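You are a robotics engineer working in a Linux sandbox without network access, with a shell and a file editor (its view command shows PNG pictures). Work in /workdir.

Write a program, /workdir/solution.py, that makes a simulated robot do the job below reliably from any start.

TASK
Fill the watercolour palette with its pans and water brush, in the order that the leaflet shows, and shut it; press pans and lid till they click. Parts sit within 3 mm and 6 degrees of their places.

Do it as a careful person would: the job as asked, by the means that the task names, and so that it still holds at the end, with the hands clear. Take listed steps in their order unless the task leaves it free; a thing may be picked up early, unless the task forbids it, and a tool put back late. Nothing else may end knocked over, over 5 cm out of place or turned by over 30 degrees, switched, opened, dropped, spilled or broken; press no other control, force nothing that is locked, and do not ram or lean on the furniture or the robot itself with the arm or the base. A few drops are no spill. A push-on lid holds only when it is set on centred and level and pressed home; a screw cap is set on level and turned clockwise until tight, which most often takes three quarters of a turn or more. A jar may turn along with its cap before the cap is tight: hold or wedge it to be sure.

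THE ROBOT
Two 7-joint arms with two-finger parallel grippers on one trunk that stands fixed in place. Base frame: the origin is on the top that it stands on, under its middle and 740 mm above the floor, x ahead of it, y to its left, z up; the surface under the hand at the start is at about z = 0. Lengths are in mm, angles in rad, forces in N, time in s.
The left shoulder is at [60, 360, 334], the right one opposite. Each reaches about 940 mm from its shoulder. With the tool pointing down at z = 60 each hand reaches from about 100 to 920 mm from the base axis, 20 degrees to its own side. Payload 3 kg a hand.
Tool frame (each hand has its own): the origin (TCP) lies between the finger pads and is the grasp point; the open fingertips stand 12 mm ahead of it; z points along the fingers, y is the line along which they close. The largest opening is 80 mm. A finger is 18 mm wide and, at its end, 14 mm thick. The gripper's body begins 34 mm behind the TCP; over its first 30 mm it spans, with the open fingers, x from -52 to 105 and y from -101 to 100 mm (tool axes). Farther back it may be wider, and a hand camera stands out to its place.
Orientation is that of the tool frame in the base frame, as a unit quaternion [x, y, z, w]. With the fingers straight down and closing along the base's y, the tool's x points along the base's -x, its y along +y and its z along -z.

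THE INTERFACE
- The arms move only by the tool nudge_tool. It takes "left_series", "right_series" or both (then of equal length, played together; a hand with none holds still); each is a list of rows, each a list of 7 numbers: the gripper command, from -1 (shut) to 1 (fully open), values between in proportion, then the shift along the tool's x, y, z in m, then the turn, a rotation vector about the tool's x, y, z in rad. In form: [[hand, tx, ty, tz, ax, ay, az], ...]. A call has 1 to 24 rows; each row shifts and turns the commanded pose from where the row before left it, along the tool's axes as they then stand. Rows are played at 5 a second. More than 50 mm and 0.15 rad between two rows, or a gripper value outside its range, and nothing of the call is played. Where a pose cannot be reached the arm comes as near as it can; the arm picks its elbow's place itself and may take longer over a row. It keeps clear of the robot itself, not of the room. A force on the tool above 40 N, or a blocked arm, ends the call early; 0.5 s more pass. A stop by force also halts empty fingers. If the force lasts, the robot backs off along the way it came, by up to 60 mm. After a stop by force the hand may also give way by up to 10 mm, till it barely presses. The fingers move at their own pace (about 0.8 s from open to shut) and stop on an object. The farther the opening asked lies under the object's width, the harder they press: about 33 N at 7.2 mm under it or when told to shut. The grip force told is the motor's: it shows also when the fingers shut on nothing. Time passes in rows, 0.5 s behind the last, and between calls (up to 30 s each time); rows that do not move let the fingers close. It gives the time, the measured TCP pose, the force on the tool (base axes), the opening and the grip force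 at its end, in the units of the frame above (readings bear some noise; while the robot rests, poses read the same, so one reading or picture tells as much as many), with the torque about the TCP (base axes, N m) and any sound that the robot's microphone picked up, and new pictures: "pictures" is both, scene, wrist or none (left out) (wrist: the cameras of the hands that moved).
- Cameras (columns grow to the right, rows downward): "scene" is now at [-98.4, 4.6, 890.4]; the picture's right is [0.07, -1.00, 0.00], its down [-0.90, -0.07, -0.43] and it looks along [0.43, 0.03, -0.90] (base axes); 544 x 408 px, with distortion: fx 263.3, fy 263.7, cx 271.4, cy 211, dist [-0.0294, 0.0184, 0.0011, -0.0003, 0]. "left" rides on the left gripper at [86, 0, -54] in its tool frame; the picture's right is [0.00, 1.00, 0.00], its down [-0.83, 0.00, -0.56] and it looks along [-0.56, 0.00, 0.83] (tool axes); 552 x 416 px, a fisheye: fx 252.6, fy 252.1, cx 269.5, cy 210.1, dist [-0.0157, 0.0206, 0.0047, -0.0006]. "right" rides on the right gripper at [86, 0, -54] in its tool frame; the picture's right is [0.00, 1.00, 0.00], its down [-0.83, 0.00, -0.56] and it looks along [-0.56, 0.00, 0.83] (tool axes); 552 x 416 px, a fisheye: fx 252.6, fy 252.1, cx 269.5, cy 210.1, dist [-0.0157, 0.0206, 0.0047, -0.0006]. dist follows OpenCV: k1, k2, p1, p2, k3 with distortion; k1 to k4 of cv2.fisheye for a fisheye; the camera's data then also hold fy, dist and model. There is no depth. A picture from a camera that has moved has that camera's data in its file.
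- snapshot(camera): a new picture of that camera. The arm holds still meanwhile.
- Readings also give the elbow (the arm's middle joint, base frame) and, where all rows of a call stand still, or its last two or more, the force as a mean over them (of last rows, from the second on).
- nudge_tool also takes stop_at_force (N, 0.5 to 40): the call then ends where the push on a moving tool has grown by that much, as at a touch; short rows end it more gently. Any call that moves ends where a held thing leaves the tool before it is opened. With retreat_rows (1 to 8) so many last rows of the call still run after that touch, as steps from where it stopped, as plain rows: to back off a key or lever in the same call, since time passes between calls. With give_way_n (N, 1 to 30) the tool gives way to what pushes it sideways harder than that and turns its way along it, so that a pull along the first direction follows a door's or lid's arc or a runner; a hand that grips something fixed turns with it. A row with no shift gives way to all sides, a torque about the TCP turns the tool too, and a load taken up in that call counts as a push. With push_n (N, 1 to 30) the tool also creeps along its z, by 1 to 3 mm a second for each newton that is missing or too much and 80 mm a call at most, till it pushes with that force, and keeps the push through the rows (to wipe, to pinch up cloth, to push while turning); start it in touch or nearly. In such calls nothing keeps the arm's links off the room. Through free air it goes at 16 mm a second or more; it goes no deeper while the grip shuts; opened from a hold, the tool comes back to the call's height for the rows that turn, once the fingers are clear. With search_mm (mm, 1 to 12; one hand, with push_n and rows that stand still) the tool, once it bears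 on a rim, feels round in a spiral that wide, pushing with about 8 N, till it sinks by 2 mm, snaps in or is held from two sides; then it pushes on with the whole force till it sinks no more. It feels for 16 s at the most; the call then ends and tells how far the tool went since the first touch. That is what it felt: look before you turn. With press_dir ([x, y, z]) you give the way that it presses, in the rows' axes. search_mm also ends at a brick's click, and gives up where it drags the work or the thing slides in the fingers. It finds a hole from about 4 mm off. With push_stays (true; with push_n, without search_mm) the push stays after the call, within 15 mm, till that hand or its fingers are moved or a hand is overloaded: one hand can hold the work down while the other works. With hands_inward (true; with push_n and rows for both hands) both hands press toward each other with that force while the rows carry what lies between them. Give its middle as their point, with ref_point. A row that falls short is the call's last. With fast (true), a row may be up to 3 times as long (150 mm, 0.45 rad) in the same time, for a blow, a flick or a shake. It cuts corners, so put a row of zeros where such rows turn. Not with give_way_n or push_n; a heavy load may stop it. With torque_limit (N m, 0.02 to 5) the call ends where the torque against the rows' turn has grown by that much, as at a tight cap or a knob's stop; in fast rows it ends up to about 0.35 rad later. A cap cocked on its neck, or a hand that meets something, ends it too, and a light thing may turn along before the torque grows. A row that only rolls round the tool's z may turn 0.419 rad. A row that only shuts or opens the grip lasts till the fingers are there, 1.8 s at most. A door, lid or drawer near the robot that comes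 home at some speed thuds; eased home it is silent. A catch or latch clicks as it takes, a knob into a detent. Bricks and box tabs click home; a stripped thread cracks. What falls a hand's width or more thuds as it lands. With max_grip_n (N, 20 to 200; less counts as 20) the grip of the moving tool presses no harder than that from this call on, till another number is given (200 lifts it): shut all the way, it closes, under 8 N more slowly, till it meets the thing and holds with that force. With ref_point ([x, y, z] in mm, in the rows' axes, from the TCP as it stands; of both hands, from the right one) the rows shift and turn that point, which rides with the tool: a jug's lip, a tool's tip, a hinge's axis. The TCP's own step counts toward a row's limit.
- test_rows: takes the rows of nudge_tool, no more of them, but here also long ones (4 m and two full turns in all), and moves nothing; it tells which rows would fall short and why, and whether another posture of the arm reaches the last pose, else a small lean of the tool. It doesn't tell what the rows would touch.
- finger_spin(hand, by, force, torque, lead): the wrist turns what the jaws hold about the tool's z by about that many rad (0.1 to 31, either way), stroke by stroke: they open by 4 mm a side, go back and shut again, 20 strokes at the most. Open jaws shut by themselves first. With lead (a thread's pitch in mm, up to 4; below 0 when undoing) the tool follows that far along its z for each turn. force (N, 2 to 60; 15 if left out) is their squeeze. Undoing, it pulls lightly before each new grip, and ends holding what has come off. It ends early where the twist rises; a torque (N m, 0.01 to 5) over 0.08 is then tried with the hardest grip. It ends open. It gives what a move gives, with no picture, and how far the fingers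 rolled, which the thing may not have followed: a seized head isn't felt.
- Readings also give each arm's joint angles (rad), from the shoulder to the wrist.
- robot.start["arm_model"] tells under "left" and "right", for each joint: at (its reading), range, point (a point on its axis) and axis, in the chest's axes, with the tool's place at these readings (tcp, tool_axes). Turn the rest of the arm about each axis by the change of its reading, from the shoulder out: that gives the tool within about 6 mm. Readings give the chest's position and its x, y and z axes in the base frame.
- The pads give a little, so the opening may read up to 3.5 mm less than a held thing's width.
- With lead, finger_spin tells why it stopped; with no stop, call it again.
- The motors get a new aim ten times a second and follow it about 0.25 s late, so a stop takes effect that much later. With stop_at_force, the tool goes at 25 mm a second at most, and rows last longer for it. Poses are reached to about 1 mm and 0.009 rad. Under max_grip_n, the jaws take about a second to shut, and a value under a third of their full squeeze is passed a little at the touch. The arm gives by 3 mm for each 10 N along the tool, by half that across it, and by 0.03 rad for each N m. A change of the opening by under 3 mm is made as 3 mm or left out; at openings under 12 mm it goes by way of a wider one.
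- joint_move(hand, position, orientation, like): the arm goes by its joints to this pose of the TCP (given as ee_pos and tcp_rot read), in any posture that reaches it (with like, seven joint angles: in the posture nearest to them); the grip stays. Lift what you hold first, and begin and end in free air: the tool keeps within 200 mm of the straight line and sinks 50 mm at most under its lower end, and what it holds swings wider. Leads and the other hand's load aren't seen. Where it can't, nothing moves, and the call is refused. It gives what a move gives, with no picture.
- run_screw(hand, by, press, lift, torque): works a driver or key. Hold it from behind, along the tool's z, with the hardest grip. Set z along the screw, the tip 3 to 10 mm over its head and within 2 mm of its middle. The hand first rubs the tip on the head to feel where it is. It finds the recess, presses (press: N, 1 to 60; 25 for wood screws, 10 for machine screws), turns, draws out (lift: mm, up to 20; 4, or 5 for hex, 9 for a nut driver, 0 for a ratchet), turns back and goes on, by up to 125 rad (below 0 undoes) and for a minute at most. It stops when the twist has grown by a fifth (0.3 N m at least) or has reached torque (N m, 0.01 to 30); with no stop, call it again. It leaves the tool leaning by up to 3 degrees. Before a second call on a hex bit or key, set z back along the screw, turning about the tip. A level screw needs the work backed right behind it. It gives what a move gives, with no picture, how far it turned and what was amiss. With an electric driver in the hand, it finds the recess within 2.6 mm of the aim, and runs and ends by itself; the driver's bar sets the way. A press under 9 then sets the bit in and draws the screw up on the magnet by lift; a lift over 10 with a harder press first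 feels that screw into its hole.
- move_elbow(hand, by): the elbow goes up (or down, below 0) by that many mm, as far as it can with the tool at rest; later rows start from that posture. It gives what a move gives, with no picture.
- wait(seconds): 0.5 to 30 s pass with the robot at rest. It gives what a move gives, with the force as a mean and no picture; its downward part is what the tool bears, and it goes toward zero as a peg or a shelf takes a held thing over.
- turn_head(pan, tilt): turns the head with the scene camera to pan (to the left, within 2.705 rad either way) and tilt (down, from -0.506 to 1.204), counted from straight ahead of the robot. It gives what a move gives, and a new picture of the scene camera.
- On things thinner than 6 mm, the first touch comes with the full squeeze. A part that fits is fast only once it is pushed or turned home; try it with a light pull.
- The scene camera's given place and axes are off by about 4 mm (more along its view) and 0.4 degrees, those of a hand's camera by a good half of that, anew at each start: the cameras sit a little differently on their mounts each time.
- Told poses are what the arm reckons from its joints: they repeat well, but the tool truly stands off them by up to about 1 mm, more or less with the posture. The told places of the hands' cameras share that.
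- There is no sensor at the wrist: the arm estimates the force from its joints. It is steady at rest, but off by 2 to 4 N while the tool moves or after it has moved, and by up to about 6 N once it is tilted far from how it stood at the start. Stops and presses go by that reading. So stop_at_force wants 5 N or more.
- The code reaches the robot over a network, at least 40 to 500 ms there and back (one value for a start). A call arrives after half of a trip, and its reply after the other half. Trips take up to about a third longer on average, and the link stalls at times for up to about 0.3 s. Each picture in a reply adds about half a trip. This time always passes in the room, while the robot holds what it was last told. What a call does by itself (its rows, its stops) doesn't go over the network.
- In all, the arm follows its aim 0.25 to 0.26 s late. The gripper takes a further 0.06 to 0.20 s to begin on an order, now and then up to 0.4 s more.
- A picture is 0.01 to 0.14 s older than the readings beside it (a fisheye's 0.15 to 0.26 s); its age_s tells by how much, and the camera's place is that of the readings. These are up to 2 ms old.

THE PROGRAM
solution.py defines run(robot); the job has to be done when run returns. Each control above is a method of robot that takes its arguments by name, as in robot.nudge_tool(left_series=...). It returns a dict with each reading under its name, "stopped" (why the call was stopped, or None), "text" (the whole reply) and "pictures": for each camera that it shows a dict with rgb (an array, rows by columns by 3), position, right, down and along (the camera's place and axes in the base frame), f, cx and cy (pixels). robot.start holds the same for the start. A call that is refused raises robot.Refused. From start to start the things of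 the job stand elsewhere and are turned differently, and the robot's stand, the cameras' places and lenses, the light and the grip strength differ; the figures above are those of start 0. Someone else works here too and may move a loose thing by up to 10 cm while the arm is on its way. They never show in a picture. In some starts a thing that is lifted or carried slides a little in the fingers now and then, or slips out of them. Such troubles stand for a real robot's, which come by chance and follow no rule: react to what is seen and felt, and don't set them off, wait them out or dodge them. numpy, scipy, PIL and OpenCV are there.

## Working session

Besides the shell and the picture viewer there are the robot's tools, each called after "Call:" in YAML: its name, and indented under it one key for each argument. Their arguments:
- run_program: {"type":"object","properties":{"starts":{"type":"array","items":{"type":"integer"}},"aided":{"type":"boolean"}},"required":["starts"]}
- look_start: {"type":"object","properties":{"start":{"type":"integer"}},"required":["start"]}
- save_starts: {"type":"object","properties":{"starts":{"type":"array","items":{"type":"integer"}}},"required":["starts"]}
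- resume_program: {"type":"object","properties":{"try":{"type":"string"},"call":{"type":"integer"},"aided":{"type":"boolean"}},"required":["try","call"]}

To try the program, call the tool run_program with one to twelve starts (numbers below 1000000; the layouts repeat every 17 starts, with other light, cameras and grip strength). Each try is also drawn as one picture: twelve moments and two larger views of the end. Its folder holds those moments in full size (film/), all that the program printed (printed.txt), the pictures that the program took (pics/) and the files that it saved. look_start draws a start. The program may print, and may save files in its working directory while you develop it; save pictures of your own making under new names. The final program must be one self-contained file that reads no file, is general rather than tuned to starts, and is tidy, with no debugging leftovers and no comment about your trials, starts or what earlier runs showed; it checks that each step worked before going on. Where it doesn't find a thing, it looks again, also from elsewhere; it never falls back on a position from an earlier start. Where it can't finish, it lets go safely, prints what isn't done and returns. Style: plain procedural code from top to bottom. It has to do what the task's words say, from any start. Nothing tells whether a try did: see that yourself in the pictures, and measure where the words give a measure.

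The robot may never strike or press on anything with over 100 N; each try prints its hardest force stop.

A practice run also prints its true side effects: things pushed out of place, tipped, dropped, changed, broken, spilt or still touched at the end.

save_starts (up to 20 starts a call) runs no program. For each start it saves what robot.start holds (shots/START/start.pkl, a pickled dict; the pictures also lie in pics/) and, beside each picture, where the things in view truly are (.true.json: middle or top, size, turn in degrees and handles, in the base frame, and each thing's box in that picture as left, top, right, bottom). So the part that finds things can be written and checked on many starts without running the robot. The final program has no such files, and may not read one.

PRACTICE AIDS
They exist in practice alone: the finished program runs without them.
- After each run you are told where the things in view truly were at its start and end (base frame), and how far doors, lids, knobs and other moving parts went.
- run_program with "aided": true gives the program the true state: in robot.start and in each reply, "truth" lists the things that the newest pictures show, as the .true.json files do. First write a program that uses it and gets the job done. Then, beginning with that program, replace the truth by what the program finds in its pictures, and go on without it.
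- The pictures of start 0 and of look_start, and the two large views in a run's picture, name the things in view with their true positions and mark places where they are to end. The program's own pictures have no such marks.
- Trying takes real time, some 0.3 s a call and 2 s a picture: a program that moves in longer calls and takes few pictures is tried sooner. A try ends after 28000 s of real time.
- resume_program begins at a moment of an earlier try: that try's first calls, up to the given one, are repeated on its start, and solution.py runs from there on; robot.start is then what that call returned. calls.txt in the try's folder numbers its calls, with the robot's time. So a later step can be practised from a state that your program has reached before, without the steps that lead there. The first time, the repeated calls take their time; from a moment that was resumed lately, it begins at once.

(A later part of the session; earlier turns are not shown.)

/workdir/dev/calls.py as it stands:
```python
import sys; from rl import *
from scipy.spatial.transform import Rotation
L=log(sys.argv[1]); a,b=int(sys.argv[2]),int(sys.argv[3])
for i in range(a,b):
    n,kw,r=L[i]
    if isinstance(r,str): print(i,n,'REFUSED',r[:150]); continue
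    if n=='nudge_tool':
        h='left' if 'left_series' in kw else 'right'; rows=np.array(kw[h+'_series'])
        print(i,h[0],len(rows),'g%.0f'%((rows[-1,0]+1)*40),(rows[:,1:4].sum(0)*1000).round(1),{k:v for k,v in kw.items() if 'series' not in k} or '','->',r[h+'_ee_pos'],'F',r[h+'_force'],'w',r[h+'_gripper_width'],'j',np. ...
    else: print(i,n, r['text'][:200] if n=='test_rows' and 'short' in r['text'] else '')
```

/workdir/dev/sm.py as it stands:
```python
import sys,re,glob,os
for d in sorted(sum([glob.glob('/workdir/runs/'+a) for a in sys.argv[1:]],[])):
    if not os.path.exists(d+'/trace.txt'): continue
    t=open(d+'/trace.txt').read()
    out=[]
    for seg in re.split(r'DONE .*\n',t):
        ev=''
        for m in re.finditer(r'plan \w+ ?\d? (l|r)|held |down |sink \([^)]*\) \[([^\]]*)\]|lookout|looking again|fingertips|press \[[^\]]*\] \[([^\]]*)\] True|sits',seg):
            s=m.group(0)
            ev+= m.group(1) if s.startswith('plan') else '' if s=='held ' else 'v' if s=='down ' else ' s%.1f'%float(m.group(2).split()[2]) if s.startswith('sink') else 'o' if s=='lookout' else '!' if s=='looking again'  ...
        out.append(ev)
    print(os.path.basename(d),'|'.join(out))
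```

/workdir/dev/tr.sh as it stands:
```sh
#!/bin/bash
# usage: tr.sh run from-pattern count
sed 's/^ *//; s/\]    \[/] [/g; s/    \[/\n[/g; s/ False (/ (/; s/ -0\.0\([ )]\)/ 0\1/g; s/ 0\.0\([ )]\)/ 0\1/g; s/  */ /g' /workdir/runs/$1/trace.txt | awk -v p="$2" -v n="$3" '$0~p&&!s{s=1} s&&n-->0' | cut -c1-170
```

Call:
run_program:
  starts: [205,206,209,210,211,212,213,214,215,217,218,220]
  aided: true

```text
start 205: the program ran to its end; ended at 667 s after 553 calls; force stops 0; side effects: none; picture: runs/031_start205/film.png
truly, at the start (base frame, mm): water brush middle [436.0, 240.0, 24.0], turned -180.0 degrees; watercolour pan middle [343.0, 71.0, 12.0], turned -151.0 degrees; watercolour pan middle [402.0, 482.0, 9.0], turned -64.0 degrees; watercolour pan middle [267.0, -1.0, 9.0], turned 176.0 degrees; watercolour pan middle [375.0, 426.0, 12.0], turned -139.0 degrees; watercolour pan middle [464.0, 386.0, 12.0], turned 164.0 degrees; watercolour pan middle [281.0, 434.0, 12.0], turned 51.0 degrees; watercolour pan middle [281.0, 371.0, 12.0], turned 175.0 degrees; palette lid middle [360.0, 240.0, 16.0], turned -90.0 degrees; pocket palette leaflet middle [613.0, 211.0, 133.0], turned -91.0 degrees; small board middle [340.0, 240.0, 12.0], turned -90.0 degrees
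truly, at the end (base frame, mm): water brush middle [242.0, 239.0, 18.0], turned -180.0 degrees; watercolour pan middle [267.0, 313.0, 18.0], turned 90.0 degrees; watercolour pan middle [267.0, 288.0, 18.0], turned -90.0 degrees; watercolour pan middle [267.0, 263.0, 18.0], turned 90.0 degrees; watercolour pan middle [267.0, 238.0, 18.0], turned 90.0 degrees; watercolour pan middle [267.0, 213.0, 18.0], turned 90.0 degrees; watercolour pan middle [267.0, 188.0, 18.0], turned -90.0 degrees; watercolour pan middle [267.0, 163.0, 18.0], turned 91.0 degrees; palette lid middle [259.0, 238.0, 19.0], turned -90.0 degrees; watercolour palette middle [259.0, 238.0, 11.0], turned -90.0 degrees; small board middle [340.0, 240.0, 12.0], turned -90.0 degrees; pocket palette leaflet middle [613.0, 211.0, 133.0], turned -91.0 degrees; yellow t-shirt middle [310.0, -198.0, 18.0], its own corners (two of the hem, then the upper outer ends) [[355.0, -134.0, 1.0], [324.0, -74.0, 2.0], [250.0, -144.0, 44.0], [391.0, -128.0, 16.0]], the middle of its top edge [318.0, -283.0, 34.0], 29% lying open
pan 7: it slipped out of the fingers; looking again
The palette is filled and shut.

start 206: the program ran to its end; ended at 463 s after 468 calls; force stops 0; side effects: none; picture: runs/031_start206/film.png
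truly, at the start (base frame, mm): water brush middle [436.0, 190.0, 24.0], turned -180.0 degrees; watercolour pan middle [363.0, -20.0, 12.0], turned -12.0 degrees; watercolour pan middle [199.0, 312.0, 10.0], turned -175.0 degrees; watercolour pan middle [374.0, 69.0, 12.0], turned 95.0 degrees; watercolour pan middle [475.0, 310.0, 10.0], turned 37.0 degrees; watercolour pan middle [206.0, -16.0, 10.0], turned 66.0 degrees; watercolour pan middle [399.0, 322.0, 12.0], turned -20.0 degrees; watercolour pan middle [244.0, 47.0, 12.0], turned -19.0 degrees; palette lid middle [360.0, 190.0, 16.0], turned -90.0 degrees; pocket palette leaflet middle [612.0, 201.0, 133.0], turned -90.0 degrees; small board middle [340.0, 190.0, 12.0], turned -90.0 degrees; watercolour palette middle [260.0, 190.0, 11.0], turned -90.0 degrees
truly, at the end (base frame, mm): water brush middle [243.0, 190.0, 18.0], turned 180.0 degrees; watercolour pan middle [268.0, 264.0, 18.0], turned -90.0 degrees; watercolour pan middle [268.0, 239.0, 18.0], turned 90.0 degrees; watercolour pan middle [268.0, 214.0, 18.0], turned 90.0 degrees; watercolour pan middle [267.0, 189.0, 18.0], turned 90.0 degrees; watercolour pan middle [267.0, 164.0, 18.0], turned 89.0 degrees; watercolour pan middle [267.0, 139.0, 18.0], turned -90.0 degrees; watercolour pan middle [267.0, 114.0, 18.0], turned -90.0 degrees; palette lid middle [259.0, 189.0, 19.0], turned -90.0 degrees; watercolour palette middle [259.0, 189.0, 11.0], turned -90.0 degrees; small board middle [340.0, 190.0, 12.0], turned -90.0 degrees; pocket palette leaflet middle [612.0, 201.0, 133.0], turned -90.0 degrees; yellow t-shirt middle [310.0, -248.0, 18.0], its own corners (two of the hem, then the upper outer ends) [[355.0, -184.0, 1.0],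 [324.0, -124.0, 2.0], [250.0, -194.0, 44.0], [391.0, -178.0, 16.0]], the middle of its top edge [318.0, -333.0, 34.0], 29% lying open
The palette is filled and shut.

start 209: the program ran to its end; ended at 731 s after 587 calls; force stops 0; side effects: none; picture: runs/031_start209/film.png
truly, at the start (base frame, mm): water brush middle [436.0, 390.0, 24.0], turned -180.0 degrees; watercolour pan middle [206.0, 193.0, 10.0], turned 67.0 degrees; watercolour pan middle [203.0, 552.0, 9.0], turned 22.0 degrees; watercolour pan middle [287.0, 213.0, 12.0], turned 153.0 degrees; watercolour pan middle [449.0, 511.0, 12.0], turned 148.0 degrees; watercolour pan middle [439.0, 212.0, 12.0], turned 83.0 degrees; watercolour pan middle [462.0, 572.0, 12.0], turned -15.0 degrees; watercolour pan middle [415.0, 562.0, 12.0], turned -131.0 degrees; palette lid middle [360.0, 390.0, 16.0], turned -90.0 degrees; pocket palette leaflet middle [600.0, 311.0, 133.0], turned -93.0 degrees; small board middle [340.0, 390.0, 12.0], turned -90.0 degrees; watercolour palette middle [260.0, 390.0, 11.0], turned -90.0 degrees; yellow t-shirt middle [310.0, -48.0, 18.0], its own corners (two of the hem, then the upper outer ends) [[355.0, 16.0, 1.0], [324.0, 77.0, 2.0], [250.0, 6.0, 44.0], [391.0, 22.0, 16.0]], the middle of its top edge [319.0, -133.0, 34.0], 29% lying open
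truly, at the end (base frame, mm): water brush middle [243.0, 392.0, 18.0], turned 180.0 degrees; watercolour pan middle [268.0, 468.0, 18.0], turned -90.0 degrees; watercolour pan middle [268.0, 443.0, 18.0], turned 90.0 degrees; watercolour pan middle [268.0, 418.0, 18.0], turned -90.0 degrees; watercolour pan middle [268.0, 393.0, 18.0], turned -90.0 degrees; watercolour pan middle [268.0, 368.0, 18.0], turned 90.0 degrees; watercolour pan middle [268.0, 343.0, 18.0], turned -90.0 degrees; watercolour pan middle [268.0, 318.0, 18.0], turned -90.0 degrees; palette lid middle [260.0, 393.0, 19.0], turned -90.0 degrees; watercolour palette middle [260.0, 393.0, 11.0], turned -90.0 degrees; small board middle [340.0, 390.0, 12.0], turned -90.0 degrees; pocket palette leaflet middle [600.0, 311.0, 133.0], turned -93.0 degrees; yellow t-shirt middle [310.0, -48.0, 18.0], its own corners (two of the hem, then the upper outer ends) [[355.0, 16.0, 1.0], [324.0, 77.0, 2.0], [250.0, 6.0, 44.0], [391.0, 22.0, 16.0]], the middle of its top edge [319.0, -133.0, 34.0], 29% lying open
pan 5: it slipped out of the fingers; looking again
The palette is filled and shut.

start 210: the program ran to its end; ended at 791 s after 533 calls; force stops 0; side effects: none; picture: runs/031_start210/film.png
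truly, at the start (base frame, mm): water brush middle [436.0, 190.0, 24.0], turned -180.0 degrees; watercolour pan middle [223.0, 53.0, 12.0], turned -100.0 degrees; watercolour pan middle [457.0, 374.0, 12.0], turned -65.0 degrees; watercolour pan middle [298.0, -49.0, 9.0], turned -102.0 degrees; watercolour pan middle [294.0, 404.0, 12.0], turned 100.0 degrees; watercolour pan middle [389.0, 339.0, 12.0], turned 156.0 degrees; watercolour pan middle [454.0, 316.0, 12.0], turned -127.0 degrees; watercolour pan middle [199.0, 376.0, 10.0], turned 174.0 degrees; palette lid middle [360.0, 190.0, 16.0], turned -90.0 degrees; pocket palette leaflet middle [610.0, 152.0, 133.0], turned -86.0 degrees; small board middle [340.0, 190.0, 12.0], turned -90.0 degrees; watercolour palette middle [260.0, 190.0, 11.0], turned -90.0 degrees; yellow t-shirt middle [310.0, -248.0, 18.0], its own corners (two of the hem, then the upper outer ends) [[355.0, -184.0, 1.0], [324.0, -124.0, 2.0], [250.0, -194.0, 44.0], [391.0, -178.0, 16.0]], the middle of its top edge [318.0, -333.0, 34.0], 29% lying open
truly, at the end (base frame, mm): water brush middle [245.0, 193.0, 18.0], turned 180.0 degrees; watercolour pan middle [270.0, 266.0, 18.0], turned -90.0 degrees; watercolour pan middle [270.0, 241.0, 18.0], turned -90.0 degrees; watercolour pan middle [269.0, 216.0, 18.0], turned -90.0 degrees; watercolour pan middle [269.0, 191.0, 18.0], turned 90.0 degrees; watercolour pan middle [269.0, 166.0, 18.0], turned 90.0 degrees; watercolour pan middle [269.0, 141.0, 18.0], turned 89.0 degrees; watercolour pan middle [269.0, 116.0, 18.0], turned 90.0 degrees; palette lid middle [261.0, 192.0, 19.0], turned -90.0 degrees; watercolour palette middle [261.0, 192.0, 11.0], turned -90.0 degrees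; small board middle [340.0, 191.0, 12.0], turned -90.0 degrees; pocket palette leaflet middle [610.0, 152.0, 133.0], turned -86.0 degrees; yellow t-shirt middle [310.0, -248.0, 18.0], its own corners (two of the hem, then the upper outer ends) [[355.0, -184.0, 1.0], [324.0, -124.0, 2.0], [250.0, -194.0, 44.0], [391.0, -178.0, 16.0]], the middle of its top edge [318.0, -333.0, 34.0], 29% lying open
lid: it slipped out of the fingers; looking again
The palette is filled and shut.

start 211: the program ran to its end; ended at 551 s after 504 calls; force stops 0; side effects: none; picture: runs/031_start211/film.png
truly, at the start (base frame, mm): water brush middle [436.0, 290.0, 24.0], turned -180.0 degrees; watercolour pan middle [420.0, 135.0, 12.0], turned 166.0 degrees; watercolour pan middle [326.0, 479.0, 12.0], turned -156.0 degrees; watercolour pan middle [454.0, 53.0, 10.0], turned -24.0 degrees; watercolour pan middle [209.0, 433.0, 10.0], turned -176.0 degrees; watercolour pan middle [224.0, 113.0, 12.0], turned -62.0 degrees; watercolour pan middle [358.0, 531.0, 10.0], turned 170.0 degrees; watercolour pan middle [347.0, 116.0, 12.0], turned -39.0 degrees; palette lid middle [360.0, 290.0, 16.0], turned -90.0 degrees; small board middle [340.0, 290.0, 12.0], turned -90.0 degrees; watercolour palette middle [260.0, 290.0, 11.0], turned -90.0 degrees; pocket palette leaflet middle [612.0, 232.0, 133.0], turned -87.0 degrees; yellow t-shirt middle [310.0, -148.0, 18.0], its own corners (two of the hem, then the upper outer ends) [[355.0, -84.0, 1.0], [324.0, -24.0, 2.0], [250.0, -94.0, 44.0], [391.0, -78.0, 16.0]], the middle of its top edge [318.0, -233.0, 34.0], 29% lying open
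truly, at the end (base frame, mm): water brush middle [244.0, 290.0, 18.0], turned 180.0 degrees; watercolour pan middle [269.0, 362.0, 18.0], turned -90.0 degrees; watercolour pan middle [269.0, 337.0, 18.0], turned 90.0 degrees; watercolour pan middle [269.0, 312.0, 18.0], turned -90.0 degrees; watercolour pan middle [268.0, 287.0, 18.0], turned 90.0 degrees; watercolour pan middle [268.0, 262.0, 18.0], turned -90.0 degrees; watercolour pan middle [268.0, 237.0, 18.0], turned 90.0 degrees; watercolour pan middle [268.0, 212.0, 18.0], turned -90.0 degrees; palette lid middle [260.0, 287.0, 19.0], turned -90.0 degrees; watercolour palette middle [260.0, 287.0, 11.0], turned -90.0 degrees; small board middle [340.0, 290.0, 12.0], turned -90.0 degrees; pocket palette leaflet middle [612.0, 232.0, 133.0], turned -87.0 degrees; yellow t-shirt middle [310.0, -148.0, 18.0], its own corners (two of the hem, then the upper outer ends) [[355.0, -84.0, 1.0], [324.0, -24.0, 2.0], [250.0, -94.0, 44.0], [391.0, -78.0, 16.0]], the middle of its top edge [318.0, -233.0, 34.0], 29% lying open
The palette is filled and shut.

start 212: the program ran to its end; ended at 855 s after 703 calls; force stops 8, the hardest at 40 N; side effects: none; picture: runs/031_start212/film.png
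truly, at the start (base frame, mm): water brush middle [386.0, 140.0, 24.0], turned -180.0 degrees; watercolour pan middle [188.0, -47.0, 12.0], turned 27.0 degrees; watercolour pan middle [327.0, 13.0, 12.0], turned 180.0 degrees; watercolour pan middle [238.0, 303.0, 12.0], turned 11.0 degrees; watercolour pan middle [296.0, 295.0, 12.0], turned -23.0 degrees; watercolour pan middle [381.0, -17.0, 12.0], turned 56.0 degrees; watercolour pan middle [203.0, 265.0, 12.0], turned -175.0 degrees; watercolour pan middle [402.0, 288.0, 12.0], turned 111.0 degrees; palette lid middle [310.0, 140.0, 16.0], turned -90.0 degrees; pocket palette leaflet middle [582.0, 82.0, 133.0], turned -90.0 degrees; small board middle [290.0, 140.0, 12.0], turned -90.0 degrees; watercolour palette middle [210.0, 140.0, 11.0], turned -90.0 degrees
truly, at the end (base frame, mm): water brush middle [193.0, 141.0, 18.0], turned -180.0 degrees; watercolour pan middle [217.0, 215.0, 18.0], turned 90.0 degrees; watercolour pan middle [217.0, 190.0, 18.0], turned 90.0 degrees; watercolour pan middle [217.0, 165.0, 18.0], turned 90.0 degrees; watercolour pan middle [218.0, 140.0, 18.0], turned 90.0 degrees; watercolour pan middle [218.0, 115.0, 18.0], turned 90.0 degrees; watercolour pan middle [218.0, 90.0, 18.0], turned -89.0 degrees; watercolour pan middle [218.0, 65.0, 18.0], turned 91.0 degrees; palette lid middle [210.0, 140.0, 19.0], turned -90.0 degrees; watercolour palette middle [210.0, 140.0, 11.0], turned -90.0 degrees; small board middle [290.0, 141.0, 12.0], turned -90.0 degrees; pocket palette leaflet middle [582.0, 82.0, 133.0], turned -90.0 degrees; yellow t-shirt middle [260.0, -298.0, 18.0], its own corners (two of the hem, then the upper outer ends) [[305.0, -234.0, 1.0], [274.0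, -174.0, 2.0], [200.0, -244.0, 44.0], [341.0, -228.0, 16.0]], the middle of its top edge [268.0, -383.0, 34.0], 29% lying open
lid: stopped in row 1 (right hand): the force on the tool passed its limit at 40 N (the readings are from after the stop); the commanded pose is now the measured one; looking again
lid: stopped in row 1 (right hand): the force on the tool passed its limit at 40 N (the readings are from after the stop); the commanded pose is now the measured one; looking again
lid: stopped in row 1 (right hand): the force on the tool passed its limit at 40 N (the readings are from after the stop); the commanded pose is now the measured one; looking again
lid: stopped in row 1 (right hand): the force on the tool passed its limit at 40 N (the readings are from after the stop); the commanded pose is now the measured one; looking again
The palette is filled and shut.

start 213: the program ran to its end; ended at 476 s after 462 calls; force stops 0; side effects: none; picture: runs/031_start213/film.png
truly, at the start (base frame, mm): water brush middle [436.0, 240.0, 24.0], turned -180.0 degrees; watercolour pan middle [220.0, 41.0, 12.0], turned -45.0 degrees; watercolour pan middle [463.0, 382.0, 12.0], turned 113.0 degrees; watercolour pan middle [281.0, 80.0, 12.0], turned 143.0 degrees; watercolour pan middle [349.0, 466.0, 12.0], turned -176.0 degrees; watercolour pan middle [460.0, 105.0, 12.0], turned 86.0 degrees; watercolour pan middle [346.0, 389.0, 12.0], turned 37.0 degrees; watercolour pan middle [379.0, 103.0, 12.0], turned 68.0 degrees; palette lid middle [360.0, 240.0, 16.0], turned -90.0 degrees; pocket palette leaflet middle [620.0, 181.0, 133.0], turned -87.0 degrees; small board middle [340.0, 240.0, 12.0], turned -90.0 degrees; watercolour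 palette middle [260.0, 240.0, 11.0], turned -90.0 degrees; yellow t-shirt middle [310.0, -198.0, 18.0], its own corners (two of the hem, then the upper outer ends) [[355.0, -134.0, 1.0], [324.0, -74.0, 2.0], [250.0, -144.0, 44.0], [391.0, -128.0, 16.0]], the middle of its top edge [318.0, -283.0, 34.0], 29% lying open
truly, at the end (base frame, mm): water brush middle [243.0, 241.0, 18.0], turned 180.0 degrees; watercolour pan middle [268.0, 314.0, 18.0], turned -89.0 degrees; watercolour pan middle [268.0, 289.0, 18.0], turned 90.0 degrees; watercolour pan middle [268.0, 264.0, 18.0], turned 90.0 degrees; watercolour pan middle [268.0, 239.0, 18.0], turned 90.0 degrees; watercolour pan middle [268.0, 214.0, 18.0], turned 90.0 degrees; watercolour pan middle [268.0, 189.0, 18.0], turned -91.0 degrees; watercolour pan middle [268.0, 164.0, 18.0], turned 90.0 degrees; palette lid middle [260.0, 239.0, 19.0], turned -90.0 degrees; watercolour palette middle [260.0, 239.0, 11.0], turned -90.0 degrees; small board middle [340.0, 240.0, 12.0], turned -90.0 degrees; pocket palette leaflet middle [620.0, 181.0, 133.0], turned -87.0 degrees; yellow t-shirt middle [310.0, -198.0, 18.0], its own corners (two of the hem, then the upper outer ends) [[355.0, -134.0, 1.0], [324.0, -74.0, 2.0], [250.0, -144.0, 44.0], [391.0, -128.0, 16.0]], the middle of its top edge [318.0, -283.0, 34.0], 29% lying open
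The palette is filled and shut.

start 214: the program ran to its end; ended at 642 s after 573 calls; force stops 0; side effects: none; picture: runs/031_start214/film.png
truly, at the start (base frame, mm): water brush middle [436.0, 390.0, 24.0], turned -180.0 degrees; watercolour pan middle [439.0, 190.0, 12.0], turned 55.0 degrees; watercolour pan middle [472.0, 400.0, 10.0], turned 4.0 degrees; watercolour pan middle [455.0, 275.0, 12.0], turned -80.0 degrees; watercolour pan middle [476.0, 513.0, 9.0], turned 101.0 degrees; watercolour pan middle [203.0, 523.0, 9.0], turned -162.0 degrees; watercolour pan middle [223.0, 576.0, 12.0], turned -29.0 degrees; watercolour pan middle [442.0, 589.0, 12.0], turned 29.0 degrees; palette lid middle [360.0, 390.0, 16.0], turned -90.0 degrees; pocket palette leaflet middle [614.0, 348.0, 133.0], turned -88.0 degrees; small board middle [340.0, 390.0, 12.0], turned -90.0 degrees; watercolour palette middle [260.0, 390.0, 11.0], turned -90.0 degrees; yellow t-shirt middle [310.0, -48.0, 18.0], its own corners (two of the hem, then the upper outer ends) [[355.0, 16.0, 1.0], [324.0, 77.0, 2.0], [250.0, 6.0, 44.0], [391.0, 22.0, 16.0]], the middle of its top edge [319.0, -133.0, 34.0], 29% lying open
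truly, at the end (base frame, mm): water brush middle [243.0, 395.0, 18.0], turned 179.0 degrees; watercolour pan middle [269.0, 469.0, 18.0], turned -91.0 degrees; watercolour pan middle [269.0, 444.0, 18.0], turned -90.0 degrees; watercolour pan middle [269.0, 419.0, 18.0], turned -91.0 degrees; watercolour pan middle [268.0, 394.0, 18.0], turned -91.0 degrees; watercolour pan middle [268.0, 369.0, 18.0], turned 89.0 degrees; watercolour pan middle [268.0, 344.0, 18.0], turned -91.0 degrees; watercolour pan middle [267.0, 319.0, 18.0], turned -91.0 degrees; palette lid middle [260.0, 394.0, 19.0], turned -91.0 degrees; watercolour palette middle [260.0, 394.0, 11.0], turned -91.0 degrees; small board middle [340.0, 390.0, 12.0], turned -90.0 degrees; pocket palette leaflet middle [614.0, 348.0, 133.0], turned -88.0 degrees; yellow t-shirt middle [310.0, -48.0, 18.0], its own corners (two of the hem, then the upper outer ends) [[355.0, 16.0, 1.0], [324.0, 77.0, 2.0], [250.0, 6.0, 44.0], [391.0, 22.0, 16.0]], the middle of its top edge [319.0, -133.0, 34.0], 29% lying open
The palette is filled and shut.

start 215: the program ran to its end; ended at 600 s after 523 calls; force stops 0; side effects: none; picture: runs/031_start215/film.png
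truly, at the start (base frame, mm): water brush middle [436.0, 390.0, 24.0], turned -180.0 degrees; watercolour pan middle [219.0, 176.0, 12.0], turned -105.0 degrees; watercolour pan middle [475.0, 416.0, 10.0], turned -161.0 degrees; watercolour pan middle [441.0, 198.0, 12.0], turned -82.0 degrees; watercolour pan middle [363.0, 578.0, 12.0], turned 36.0 degrees; watercolour pan middle [390.0, 268.0, 12.0], turned -101.0 degrees; watercolour pan middle [220.0, 597.0, 12.0], turned 52.0 degrees; watercolour pan middle [307.0, 590.0, 12.0], turned -46.0 degrees; palette lid middle [360.0, 390.0, 16.0], turned -90.0 degrees; pocket palette leaflet middle [619.0, 364.0, 133.0], turned -92.0 degrees; small board middle [340.0, 390.0, 12.0], turned -90.0 degrees; watercolour palette middle [260.0, 390.0, 11.0], turned -90.0 degrees; yellow t-shirt middle [310.0, -48.0, 18.0], its own corners (two of the hem, then the upper outer ends) [[355.0, 16.0, 1.0], [324.0, 77.0, 2.0], [250.0, 6.0, 44.0], [391.0, 22.0, 16.0]], the middle of its top edge [319.0, -133.0, 34.0], 29% lying open
truly, at the end (base frame, mm): water brush middle [243.0, 397.0, 18.0], turned 180.0 degrees; watercolour pan middle [268.0, 471.0, 18.0], turned 90.0 degrees; watercolour pan middle [268.0, 446.0, 18.0], turned 90.0 degrees; watercolour pan middle [268.0, 421.0, 18.0], turned 89.0 degrees; watercolour pan middle [268.0, 396.0, 18.0], turned -90.0 degrees; watercolour pan middle [268.0, 371.0, 18.0], turned -90.0 degrees; watercolour pan middle [268.0, 346.0, 18.0], turned -90.0 degrees; watercolour pan middle [268.0, 321.0, 18.0], turned -90.0 degrees; palette lid middle [260.0, 396.0, 19.0], turned -90.0 degrees; watercolour palette middle [260.0, 396.0, 11.0], turned -90.0 degrees; small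 board middle [340.0, 391.0, 12.0], turned -90.0 degrees; pocket palette leaflet middle [619.0, 364.0, 133.0], turned -92.0 degrees; yellow t-shirt middle [310.0, -48.0, 18.0], its own corners (two of the hem, then the upper outer ends) [[355.0, 16.0, 1.0], [324.0, 77.0, 2.0], [250.0, 6.0, 44.0], [391.0, 22.0, 16.0]], the middle of its top edge [319.0, -133.0, 34.0], 29% lying open
The palette is filled and shut.

start 217: the program ran to its end; ended at 608 s after 486 calls; force stops 1, the hardest at 40 N; side effects: none; picture: runs/031_start217/film.png
truly, at the start (base frame, mm): water brush middle [386.0, 140.0, 24.0], turned -180.0 degrees; watercolour pan middle [207.0, -22.0, 12.0], turned 83.0 degrees; watercolour pan middle [426.0, 271.0, 6.0], turned -3.0 degrees; watercolour pan middle [234.0, -79.0, 12.0], turned 101.0 degrees; watercolour pan middle [327.0, 257.0, 12.0], turned 90.0 degrees; watercolour pan middle [318.0, -64.0, 12.0], turned 95.0 degrees; watercolour pan middle [333.0, 306.0, 12.0], turned 77.0 degrees; watercolour pan middle [155.0, 161.0, 6.0], turned -179.0 degrees; palette lid middle [310.0, 140.0, 16.0], turned -90.0 degrees; pocket palette leaflet middle [558.0, 104.0, 133.0], turned -88.0 degrees; small board middle [290.0, 140.0, 12.0], turned -90.0 degrees
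truly, at the end (base frame, mm): water brush middle [194.0, 140.0, 18.0], turned 180.0 degrees; watercolour pan middle [218.0, 215.0, 18.0], turned 90.0 degrees; watercolour pan middle [218.0, 190.0, 18.0], turned 90.0 degrees; watercolour pan middle [218.0, 165.0, 18.0], turned 90.0 degrees; watercolour pan middle [218.0, 140.0, 18.0], turned 90.0 degrees; watercolour pan middle [218.0, 115.0, 18.0], turned 90.0 degrees; watercolour pan middle [218.0, 90.0, 18.0], turned -90.0 degrees; watercolour pan middle [218.0, 65.0, 18.0], turned -89.0 degrees; palette lid middle [210.0, 140.0, 19.0], turned -90.0 degrees; watercolour palette middle [210.0, 140.0, 11.0], turned -90.0 degrees; small board middle [290.0, 141.0, 12.0], turned -90.0 degrees; pocket palette leaflet middle [558.0, 104.0, 133.0], turned -88.0 degrees; yellow t-shirt middle [260.0, -298.0, 18.0], its own corners (two of the hem, then the upper outer ends) [[305.0, -234.0, 1.0], [274.0, -174.0, 2.0], [200.0, -244.0, 44.0], [341.0, -228.0, 16.0]], the middle of its top edge [269.0, -383.0, 34.0], 29% lying open
lid: stopped in row 1 (right hand): the force on the tool passed its limit at 40 N (the readings are from after the stop); the commanded pose is now the measured one; looking again
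The palette is filled and shut.

start 218: the program ran to its end; ended at 506 s after 485 calls; force stops 0; side effects: none; picture: runs/031_start218/film.png
truly, at the start (base frame, mm): water brush middle [436.0, 390.0, 24.0], turned -180.0 degrees; watercolour pan middle [400.0, 219.0, 12.0], turned 107.0 degrees; watercolour pan middle [325.0, 528.0, 12.0], turned -175.0 degrees; watercolour pan middle [397.0, 553.0, 12.0], turned -61.0 degrees; watercolour pan middle [227.0, 592.0, 12.0], turned 21.0 degrees; watercolour pan middle [310.0, 172.0, 12.0], turned 25.0 degrees; watercolour pan middle [253.0, 257.0, 12.0], turned -42.0 degrees; watercolour pan middle [477.0, 376.0, 9.0], turned -61.0 degrees; palette lid middle [360.0, 390.0, 16.0], turned -90.0 degrees; small board middle [340.0, 390.0, 12.0], turned -90.0 degrees; watercolour palette middle [260.0, 390.0, 11.0], turned -90.0 degrees; pocket palette leaflet middle [621.0, 417.0, 133.0], turned -88.0 degrees; yellow t-shirt middle [310.0, -48.0, 18.0], its own corners (two of the hem, then the upper outer ends) [[355.0, 16.0, 1.0], [324.0, 77.0, 2.0], [250.0, 6.0, 44.0], [391.0, 22.0, 16.0]], the middle of its top edge [319.0, -133.0, 34.0], 29% lying open
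truly, at the end (base frame, mm): water brush middle [244.0, 393.0, 18.0], turned 180.0 degrees; watercolour pan middle [268.0, 470.0, 18.0], turned -91.0 degrees; watercolour pan middle [268.0, 445.0, 18.0], turned 90.0 degrees; watercolour pan middle [268.0, 420.0, 18.0], turned 89.0 degrees; watercolour pan middle [268.0, 395.0, 18.0], turned -90.0 degrees; watercolour pan middle [268.0, 370.0, 18.0], turned 90.0 degrees; watercolour pan middle [268.0, 345.0, 18.0], turned -90.0 degrees; watercolour pan middle [268.0, 320.0, 18.0], turned 89.0 degrees; palette lid middle [260.0, 395.0, 19.0], turned -90.0 degrees; watercolour palette middle [260.0, 395.0, 11.0], turned -90.0 degrees; small board middle [340.0, 391.0, 12.0], turned -90.0 degrees; pocket palette leaflet middle [621.0, 417.0, 133.0], turned -88.0 degrees; yellow t-shirt middle [310.0, -48.0, 18.0], its own corners (two of the hem, then the upper outer ends) [[355.0, 16.0, 1.0], [324.0, 77.0, 2.0], [250.0, 6.0, 44.0], [391.0, 22.0, 16.0]], the middle of its top edge [319.0, -133.0, 34.0], 29% lying open
The palette is filled and shut.

start 220: the program ran to its end; ended at 516 s after 493 calls; force stops 0; side effects: none; picture: runs/031_start220/film.png
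truly, at the start (base frame, mm): water brush middle [436.0, 290.0, 24.0], turned -180.0 degrees; watercolour pan middle [362.0, 52.0, 10.0], turned 126.0 degrees; watercolour pan middle [287.0, 473.0, 12.0], turned -92.0 degrees; watercolour pan middle [219.0, 68.0, 12.0], turned -60.0 degrees; watercolour pan middle [368.0, 487.0, 12.0], turned 160.0 degrees; watercolour pan middle [264.0, 162.0, 12.0], turned 21.0 degrees; watercolour pan middle [204.0, 507.0, 9.0], turned 145.0 degrees; watercolour pan middle [394.0, 422.0, 12.0], turned -88.0 degrees; palette lid middle [360.0, 290.0, 16.0], turned -90.0 degrees; pocket palette leaflet middle [602.0, 276.0, 133.0], turned -96.0 degrees; small board middle [340.0, 290.0, 12.0], turned -90.0 degrees; watercolour palette middle [260.0, 290.0, 11.0], turned -90.0 degrees; yellow t-shirt middle [310.0, -148.0, 18.0], its own corners (two of the hem, then the upper outer ends) [[355.0, -84.0, 1.0], [324.0, -23.0, 2.0], [250.0, -94.0, 44.0], [391.0, -78.0, 16.0]], the middle of its top edge [319.0, -233.0, 34.0], 29% lying open
truly, at the end (base frame, mm): water brush middle [243.0, 291.0, 18.0], turned 180.0 degrees; watercolour pan middle [268.0, 365.0, 18.0], turned 90.0 degrees; watercolour pan middle [268.0, 340.0, 18.0], turned 90.0 degrees; watercolour pan middle [268.0, 315.0, 18.0], turned -90.0 degrees; watercolour pan middle [268.0, 290.0, 18.0], turned 90.0 degrees; watercolour pan middle [268.0, 265.0, 18.0], turned 90.0 degrees; watercolour pan middle [268.0, 240.0, 18.0], turned 90.0 degrees; watercolour pan middle [268.0, 215.0, 18.0], turned -90.0 degrees; palette lid middle [260.0, 290.0, 19.0], turned -90.0 degrees; watercolour palette middle [260.0, 290.0, 11.0], turned -90.0 degrees; small board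 middle [340.0, 290.0, 12.0], turned -90.0 degrees; pocket palette leaflet middle [602.0, 276.0, 133.0], turned -96.0 degrees; yellow t-shirt middle [310.0, -148.0, 18.0], its own corners (two of the hem, then the upper outer ends) [[355.0, -84.0, 1.0], [324.0, -23.0, 2.0], [250.0, -94.0, 44.0], [391.0, -78.0, 16.0]], the middle of its top edge [319.0, -233.0, 34.0], 29% lying open
The palette is filled and shut.
```

```bash
cd /workdir/dev; python sm.py '031*'; ./tr.sh 031_start217 'plan lid' 60; ./tr.sh 031_start212 'plan lid' 50
```

```text
031_start205 r s2.0 c17|lvr s1.6 c18|rvr s4.2 s6.4 s1.7 c14|r s1.3 c18|lvr s1.6 c14|l s1.2 c12|rvr!olvr s1.5 c16|r|r c8|
031_start206 oor s1.4 c17|rvrvr s0.8 c14|r s5.8 s1.4 c14|rvr s1.3 c18|rvr s0.8 c17|r s2.5 c13|r s1.4 c14|r|r c9|
031_start209 rvl s1.3 c15|lllvl s1.1 c14|l s1.3 c12|lvr s1.1 c17|rvr!r s1.4 c13|lvr s1.1 c19|lvr s1.2 c16|r|rrvr c9|
031_start210 oor s1.3 c18|lvr s1.1 c23|rvr s1.2 c17|rvr s1.7 c20|r s1.4 c17|r s0.1F|rvrvr s1.5 c18|r|r!r c11|
031_start211 r s0.8 c16|lvr s0.8 c14|rrvr s1.2 c15|lvr s1.2 c18|r s1.2 c18|lvr s1.4 c17|r s1.0 c17|r|rr c11|
031_start212 r s1.6 c16|rvr s1.1 c17|r s1.2 c15|r s1.6 c18|r s1.5 c18|rvr s1.2 c17|r s1.4 c16|rF|r!!!!!!!!Frvr c13|
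031_start213 r s1.6 c18|lvr s1.2 c20|r s1.6 c18|lvr s1.5 c20|rvr s1.7 c17|r s1.7 c20|r s1.4 c18|rF|r c13|
031_start214 ol s1.6 c10|llvl s1.5 c15|lvl s1.4 c19|llvr s2.0 c14|lllllvr s1.3F|lvr s0.7 c15|lvr s1.3 c18|r|r c12|
031_start215 ol s1.2 c15|lvl s1.3 c14|rvll s2.1 c14|lvr s1.3 c12|r s1.5 c14|lvr s1.5 c17|lvr s1.6 c18|r|r c11|
031_start217 r s2.0 c20|r s1.0 c17|r s1.6 c17|r s1.3 c15|r s1.8 c20|r s1.0 c16|r s1.2 c18|rF|r!Frvr c14|
031_start218 l s1.5 c14|lvl s1.2 c14|l s1.2 c33|lvr s1.6 c17|r s1.1 c15|r s1.3 c16|rllvr s0.9 c11|r|rr c10|
031_start220 rvr s1.6 c20|rvr s1.6 c22|r s1.7 c18|lvr s1.5 c17|r s0.9 c20|lvr s1.2 c16|l s1.6 c14|rF|r c9|
plan lid right 0.22 [309.97 140.21 26.09 -0. -0.05 1.57] 80 [211.92 142.78 30.52 0. 0. 1.57] [pic 55 call 342] refit palette 0.81 (211.9 142.6 11.6 | 0.2 0.1 yaw 0.3)
[pic 56 call 346] refit lid 0.9 (311.0 140.7 15.5 | 0.2 0 yaw -0.1)
[pic 57 call 349] refit lid 0.83 (310.9 140.7 15.6 | 0.1 0.1 yaw -0.1)
held lid 59.4 True (0.0 -0.1 11.0 | 179.9 0 yaw 90.0)
[pic 58 call 354] grip lid 0.78 126 (-0.0 -0.1 0.1 | -0.3 0 yaw 0.2)
[pic 59 call 358] grip lid 0.92 148 (0.0 0 0 | 0 0.0 yaw 0)
[pic 60 call 361] grip lid 0.84 134 (0.0 0 0.1 | 0.1 0 yaw 0)
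hook [ 5.26 5.48 14.15 -0.03 0.08 0. ] [ 0.438 0.067 -0.273 -0.001 0.001 0.004] [-0.7 -0.8 -0.2] hook [ 5.26 5.48 14.15 -0.03 0.08 0. ] [-0.262 -0.333 -0.173 0.001 -0. -0
press [210.1, 140.0, 33.2] [ 1.5 -2.6 10.5] False
press [210.1, 140.1, 33.2] [ 1.1 -4. 13.8] False
press [210.0, 140.2, 33.1] [ 2.2 -0.2 14.2] False
press [210.1, 140.2, 33.1] [-0.9 -5.6 23.8] False
press [210.1, 140.4, 33.1] [ 1. -5.5 27. ] False
press [210.1, 140.5, 33.0] [-0.8 -7.5 37.8] False
[pic 61 call 385] refit lid 0.85 (211.1 141.3 22.5 | 2.2 1.4 yaw 0.2)
sits lid (0.5 0.7 2.9 | 2.1 1.3 yaw -0.1)
lid: stopped in row 1 (right hand): the force on the tool passed its limit at 40 N (the readings are from after the stop); the commanded pose is now the measured one; loo
[pic 62 call 397] [pic 63 call 401] [pic 64 call 405] refit palette 0.08 False None
refit lid 0 True (211.8 140.9 21.9 | 0.8 0 yaw 0.3)
[pic 65 call 410] refit lid 0.81 (212.0 140.8 22.5 | 2.1 1.3 yaw 0.3)
sits lid (1.4 0.3 2.9 | 1.9 1.2 yaw 0.1)
fingertips 2.5707185823674976 [-0.1 -4.3 8.5] press [208.9, 140.4, 44.4] [-0.8 -7.4 13.9] False
press [208.9, 140.5, 44.3] [-1.7 -6.3 15.9] False
press [209.0, 140.6, 44.2] [-0.8 -8.3 23.3] False
press [209.2, 140.8, 44.2] [-2. -8.8 30.7] False
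plan lid right 2.96 [212.22 140.45 33.53 0.04 0.02 1.58] 80 None
[pic 66 call 424] refit lid 0.86 (211.9 140.9 22.2 | 1.9 -2.2 yaw 0.2)
[pic 67 call 427] refit lid 0.71 (211.7 140.8 22.0 | 1.0 0.1 yaw 0.3)
held lid 59.4 (0.0 0.4 11.1 | 179.7 0 yaw 90.0)
down lid [310.45 140.7 28.55 0. -0. 1.58] [pic 68 call 438] refit lid 0.87 (310.9 141.8 15.6 | 0 0.0 yaw 0.4)
plan lid right 0.17 [310.92 141.76 26.57 0. 0. 1.58] 80 [210.59 140.52 30.61 0. 0. 1.58] [pic 69 call 444] refit palette 0.82 (211.7 143.7 11.4 | 0.2 0.2 yaw 0.2)
[pic 70 call 448] refit lid 0.89 (311.2 141.7 15.5 | 0.1 0 yaw 0.4)
[pic 71 call 451] refit lid 0.83 (311.0 141.8 15.2 | 0 0.0 yaw 0.4)
held lid 59.4 True (-0.0 0.1 11.2 | 180.0 0 yaw 90.0)
[pic 72 call 456] grip lid 0.76 123 (0.0 -0.1 0.5 | -0.2 0 yaw 0)
[pic 73 call 460] grip lid 0.84 134 (-0.1 0 0.2 | 0.2 0 yaw 0)
[pic 74 call 463] grip lid 0.9 144 (-0.0 0 -0.1 | -0.1 0 yaw 0)
hook [ 5.27 5.47 14.13 -0.03 0.08 0. ] [-1.074 0.3 0.107 -0.001 -0.001 0.004] [-1.3 -2. 0.2] hook [ 5.27 5.47 14.13 -0.03 0.08 0. ] [ 0.326 -0.6 -0.193 -0.001 -0.001 0.00
press [209.9, 140.4, 30.8] [0.9 1.5 3.8] False
press [210.0, 140.4, 30.6] [0.9 0.5 7. ] False
press [210.1, 140.4, 30.4] [ 0.3 -0.9 9.6] False
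press [210.2, 140.4, 29.6] [ 0.4 -2.4 14.1] True
[pic 75 call 485] refit lid 0.84 (210.6 139.9 18.7 | 0.2 0 yaw 0.5)
sits lid (0.4 -1.1 -0.6 | 0 -0.2 yaw 0.2)
DONE lid 606.4
The palette is filled and shut.
plan lid right 0.22 [309.77 138.45 26.42 -0. -0.05 1.57] 80 [211.62 140.55 30.22 -0. 0. 1.58] [pic 62 call 382] refit palette 0.8 (211.3 140.6 11.1 | 0.1 0 yaw 0.3)
[pic 63 call 386] refit lid 0.9 (310.4 139.0 15.1 | 0 0 yaw 0.2)
[pic 64 call 389] refit lid 0.82 (310.4 139.1 15.1 | -0.2 0 yaw 0.2)
held lid 59.6 True (0.0 0.2 11.4 | -179.8 0 yaw 90.0)
[pic 65 call 394] grip lid 0.72 110 (0.1 0.2 0.5 | 0 0 yaw -0.2)
[pic 66 call 398] grip lid 0.87 135 (0.0 0 0 | 0 0 yaw 0)
[pic 67 call 401] grip lid 0.9 139 (-0.1 0 -0.3 | -0.2 0 yaw 0.1)
hook [ 5.27 5.53 14.15 -0.03 0.08 -0. ] [ 0.524 -0.195 0.167 0.003 -0.005 -0.001] [ 1.4 -0.1 -0.6] hook [ 5.27 5.53 14.15 -0.03 0.08 -0. ] [-0.476 -0.495 -0.133 0.003 0.0
press [210.3, 139.3, 33.2] [3. 1. 8.2] False
press [210.2, 139.3, 33.2] [ 2.7 0.1 11.5] False
press [210.2, 139.4, 33.2] [ 2.1 -1.8 16.8] False
press [210.1, 139.4, 33.2] [ 4. -2. 19.] False
press [210.0, 139.6, 33.1] [ 3.2 -4.8 26.9] False
press [209.8, 139.8, 32.8] [ 2.5 -4.5 33.8] False
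[pic 68 call 425] refit lid 0.9 (210.2 139.2 21.8 | 2.0 -0.5 yaw 0.4)
sits lid (-0.5 0.2 2.7 | 1.9 -0.5 yaw 0.1)
lid: stopped in row 1 (right hand): the force on the tool passed its limit at 40 N (the readings are from after the stop); the commanded pose is now the measured one; loo
[pic 69 call 437] [pic 70 call 441] [pic 71 call 445] refit palette 0.04 False None
refit lid 0 True (210.6 138.4 21.9 | 1.0 0 yaw 0.6)
[pic 72 call 450] refit lid 0.85 (210.8 138.8 22.0 | 1.8 0.5 yaw 0.5)
sits lid (0.1 -0.2 3.0 | 1.7 0.5 yaw 0.2)
lid: stopped in row 1 (right hand): the force on the tool passed its limit at 40 N (the readings are from after the stop); the commanded pose is now the measured one; loo
[pic 73 call 462] [pic 74 call 466] [pic 75 call 470] refit palette 0.03 False None
refit lid 0 True (210.7 138.2 21.8 | 1.0 0 yaw 0.7)
[pic 76 call 475] refit lid 0.82 (210.9 138.8 22.0 | 2.0 -0.2 yaw 0.7)
sits lid (0.3 -0.2 2.9 | 1.9 -0.2 yaw 0.3)
lid: stopped in row 1 (right hand): the force on the tool passed its limit at 40 N (the readings are from after the stop); the commanded pose is now the measured one; loo
[pic 77 call 487] [pic 78 call 491] [pic 79 call 495] refit palette 0.05 False None
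refit lid 0 True (210.6 138.1 21.9 | 0.8 0 yaw 0.5)
[pic 80 call 500] refit lid 0.83 (210.9 138.9 21.8 | 2.2 0.4 yaw 0.6)
sits lid (0.3 -0.1 2.8 | 2.1 0.4 yaw 0.2)
lid: stopped in row 1 (right hand): the force on the tool passed its limit at 40 N (the readings are from after the stop); the commanded pose is now the measured one; loo
[pic 81 call 512] [pic 82 call 516] [pic 83 call 520] refit palette 0.02 False None
refit lid 0 True (210.9 138.2 22.0 | 1.0 0 yaw 0.3)
[pic 84 call 525] refit lid 0.8 (211.1 138.6 22.0 | 1.9 -0.3 yaw 0.4)
sits lid (0.4 -0.4 2.9 | 1.8 -0.3 yaw 0.1)
lid: stopped in row 1 (right hand): the force on the tool passed its limit at 40 N (the readings are from after the stop); the commanded pose is now the measured one; loo
[pic 85 call 537] [pic 86 call 541] [pic 87 call 545] refit palette 0.03 False None
refit lid 0 True (211.0 138.0 21.8 | 1.0 0 yaw 0.4)
[pic 88 call 550] refit lid 0.84 (211.0 138.7 21.8 | 2.0 0.3 yaw 0.4)
sits lid (0.4 -0.3 2.8 | 1.9 0.3 yaw 0.1)
lid: stopped in row 1 (right hand): the force on the tool passed its limit at 40 N (the readings are from after the stop); the commanded pose is now the measured one; loo
[pic 89 call 562] [pic 90 call 566] [pic 91 call 570] refit palette 0.02 False None
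refit lid 0 True (210.0 137.6 21.6 | 1.0 0 yaw 0.4)
[pic 92 call 575] refit lid 0.78 (210.0 138.1 22.0 | 2.1 0 yaw 0.5)
sits lid (-0.7 -0.9 2.9 | 2.1 0 yaw 0.2)
lid: stopped in row 1 (right hand): the force on the tool passed its limit at 40 N (the readings are from after the stop); the commanded pose is now the measured one; loo
[pic 93 call 587] [pic 94 call 591] [pic 95 call 595] refit palette 0.04 False None
refit lid 0 True (209.9 137.5 21.3 | 0.9 0 yaw 0.3)
[pic 96 call 600] refit lid 0.88 (210.1 138.0 21.9 | 2.1 0 yaw 0.5)
```

```bash
cd /workdir/dev; grep -n hook ../runs/031_start217/trace.txt | head -2 | sed 's/   hook/\nhook/g' | cut -c1-200; python calls.py 031_start217 362 392; grep -n hook ../runs/031_start212/trace.txt | head -1 | sed 's/   hook/\nhook/g' | cut -c1-200
```

```text
158:
hook [ 5.26  5.48 14.15 -0.03  0.08  0.  ] [ 0.438  0.067 -0.273 -0.001  0.001  0.004] [-0.7 -0.8 -0.2] hook [ 5.26  5.48 14.15 -0.03  0.08  0.  ] [-0.262 -0.333 -0.173  0.001 -0.    -0.006] [ 0.2 -0.
188:
hook [ 5.27  5.47 14.13 -0.03  0.08  0.  ] [-1.074  0.3    0.107 -0.001 -0.001  0.004] [-1.3 -2.   0.2] hook [ 5.27  5.47 14.13 -0.03  0.08  0.  ] [ 0.326 -0.6   -0.193 -0.001 -0.001  0.004] [-1.3 -1.
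362 r 1 g0 [ 0.2 -0.1  6. ] {'stop_at_force': 15} -> [210.9, 142.3, 45.9] F [0.7, -0.8, 0.2] w 59.4 j   
363 test_rows 
364 r 1 g0 [-3.  -4.5 -1.2]  -> [215.8, 145.4, 46.8] F [-0.7, -0.8, -0.2] w 59.4 j   
365 r 1 g0 [ 0.1  0.5 -0.2]  -> [215.1, 145.0, 46.9] F [0.2, -0.9, 0.2] w 59.4 j   
366 r 1 g0 [-0.5 -0.8  7.3]  -> [215.2, 145.0, 39.5] F [0.2, -1.4, 0.0] w 59.4 j   
367 r 1 g0 [ 4.2 -0.1  0. ]  -> [215.4, 141.0, 40.8] F [-1.1, -0.9, 2.4] w 59.4 j   
368 r 1 g0 [ 1.3 -0.2  4.1]  -> [215.8, 140.4, 37.3] F [-1.3, -1.6, 4.1] w 59.4 j   
369 r 1 g0 [0.5 3.5 0.8]  -> [212.8, 139.2, 36.9] F [0.4, -1.2, 4.4] w 59.4 j   
370 r 1 g0 [-0.7  2.4  4.2]  -> [210.2, 139.9, 33.6] F [1.8, -0.5, 4.0] w 59.4 j   
371 r 1 g0 [-0.  -0.   1.2]  -> [210.1, 139.9, 33.4] F [1.5, -2.0, 7.6] w 59.4 j   
372 r 1 g0 [0.2 0.  1.2]  -> [210.1, 140.0, 33.2] F [1.5, -2.6, 10.5] w 59.4 j   
373 r 1 g0 [0.2 0.  1.2]  -> [210.1, 140.1, 33.2] F [1.1, -4.0, 13.8] w 59.4 j   
374 r 1 g0 [0.4 0.1 1.6]  -> [210.0, 140.2, 33.1] F [2.2, -0.2, 14.2] w 59.4 j   
375 r 1 g0 [-0.1 -0.1  2.1]  -> [210.1, 140.2, 33.1] F [-0.9, -5.6, 23.8] w 59.4 j   
376 r 1 g0 [0.6 0.3 2.8]  -> [210.1, 140.4, 33.1] F [1.0, -5.5, 27.0] w 59.4 j   
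377 r 1 g0 [0.6 0.1 3.7]  -> [210.1, 140.5, 33.0] F [-0.8, -7.5, 37.8] w 59.4 j   
378 r 1 g0 [ -1.3  -0.3 -10.4]  -> [210.0, 140.6, 33.1] F [2.7, 0.7, 10.9] w 59.4 j   
379 r 1 g68 [-0.  0.  0.]  -> [210.1, 140.4, 33.3] F [0.4, -0.8, 0.2] w 68.4 j   
380 r 2 g68 [  0.3   0.1 -39.3]  -> [209.3, 139.0, 67.9] F [-0.1, 0.1, -0.2] w 68.4 j   
381 test_rows 
382 test_rows 
383 r 3 g80 [-0.3 -1.7  1.6]  -> [210.8, 139.5, 65.7] F [-0.6, -1.2, 0.8] w 79.9 j   
384 wait 
385 snapshot 
386 r 1 g0 [-0.  0.  0.]  -> [210.9, 139.5, 65.6] F [-0.7, -1.0, 1.0] w 0.0 j   
387 r 1 g0 [-0.4  0.9 15. ]  -> [209.9, 140.1, 51.1] F [-0.2, -0.1, 1.0] w 0.0 j   
388 r 1 g0 [ 0.2 -0.1 11. ]  -> [209.7, 140.0, 44.9] F [0.9, -1.1, 2.8] w 0.0 j  stopped in row 1 (right hand): the force on the tool passed its limit at 40 N (the reading 
389 r 1 g9 [0. 0. 0.]  -> [209.6, 139.9, 44.9] F [0.9, -0.7, 1.6] w 7.9 j   
390 r 2 g9 [ -0.1   0.1 -22.3]  -> [209.7, 139.6, 66.9] F [0.0, -0.8, -0.4] w 7.9 j   
391 test_rows 
168:
hook [ 5.27  5.53 14.15 -0.03  0.08 -0.  ] [ 0.524 -0.195  0.167  0.003 -0.005 -0.001] [ 1.4 -0.1 -0.6] hook [ 5.27  5.53 14.15 -0.03  0.08 -0.  ] [-0.476 -0.495 -0.133  0.003  0.004 -0.001] [ 0.8  0.
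```

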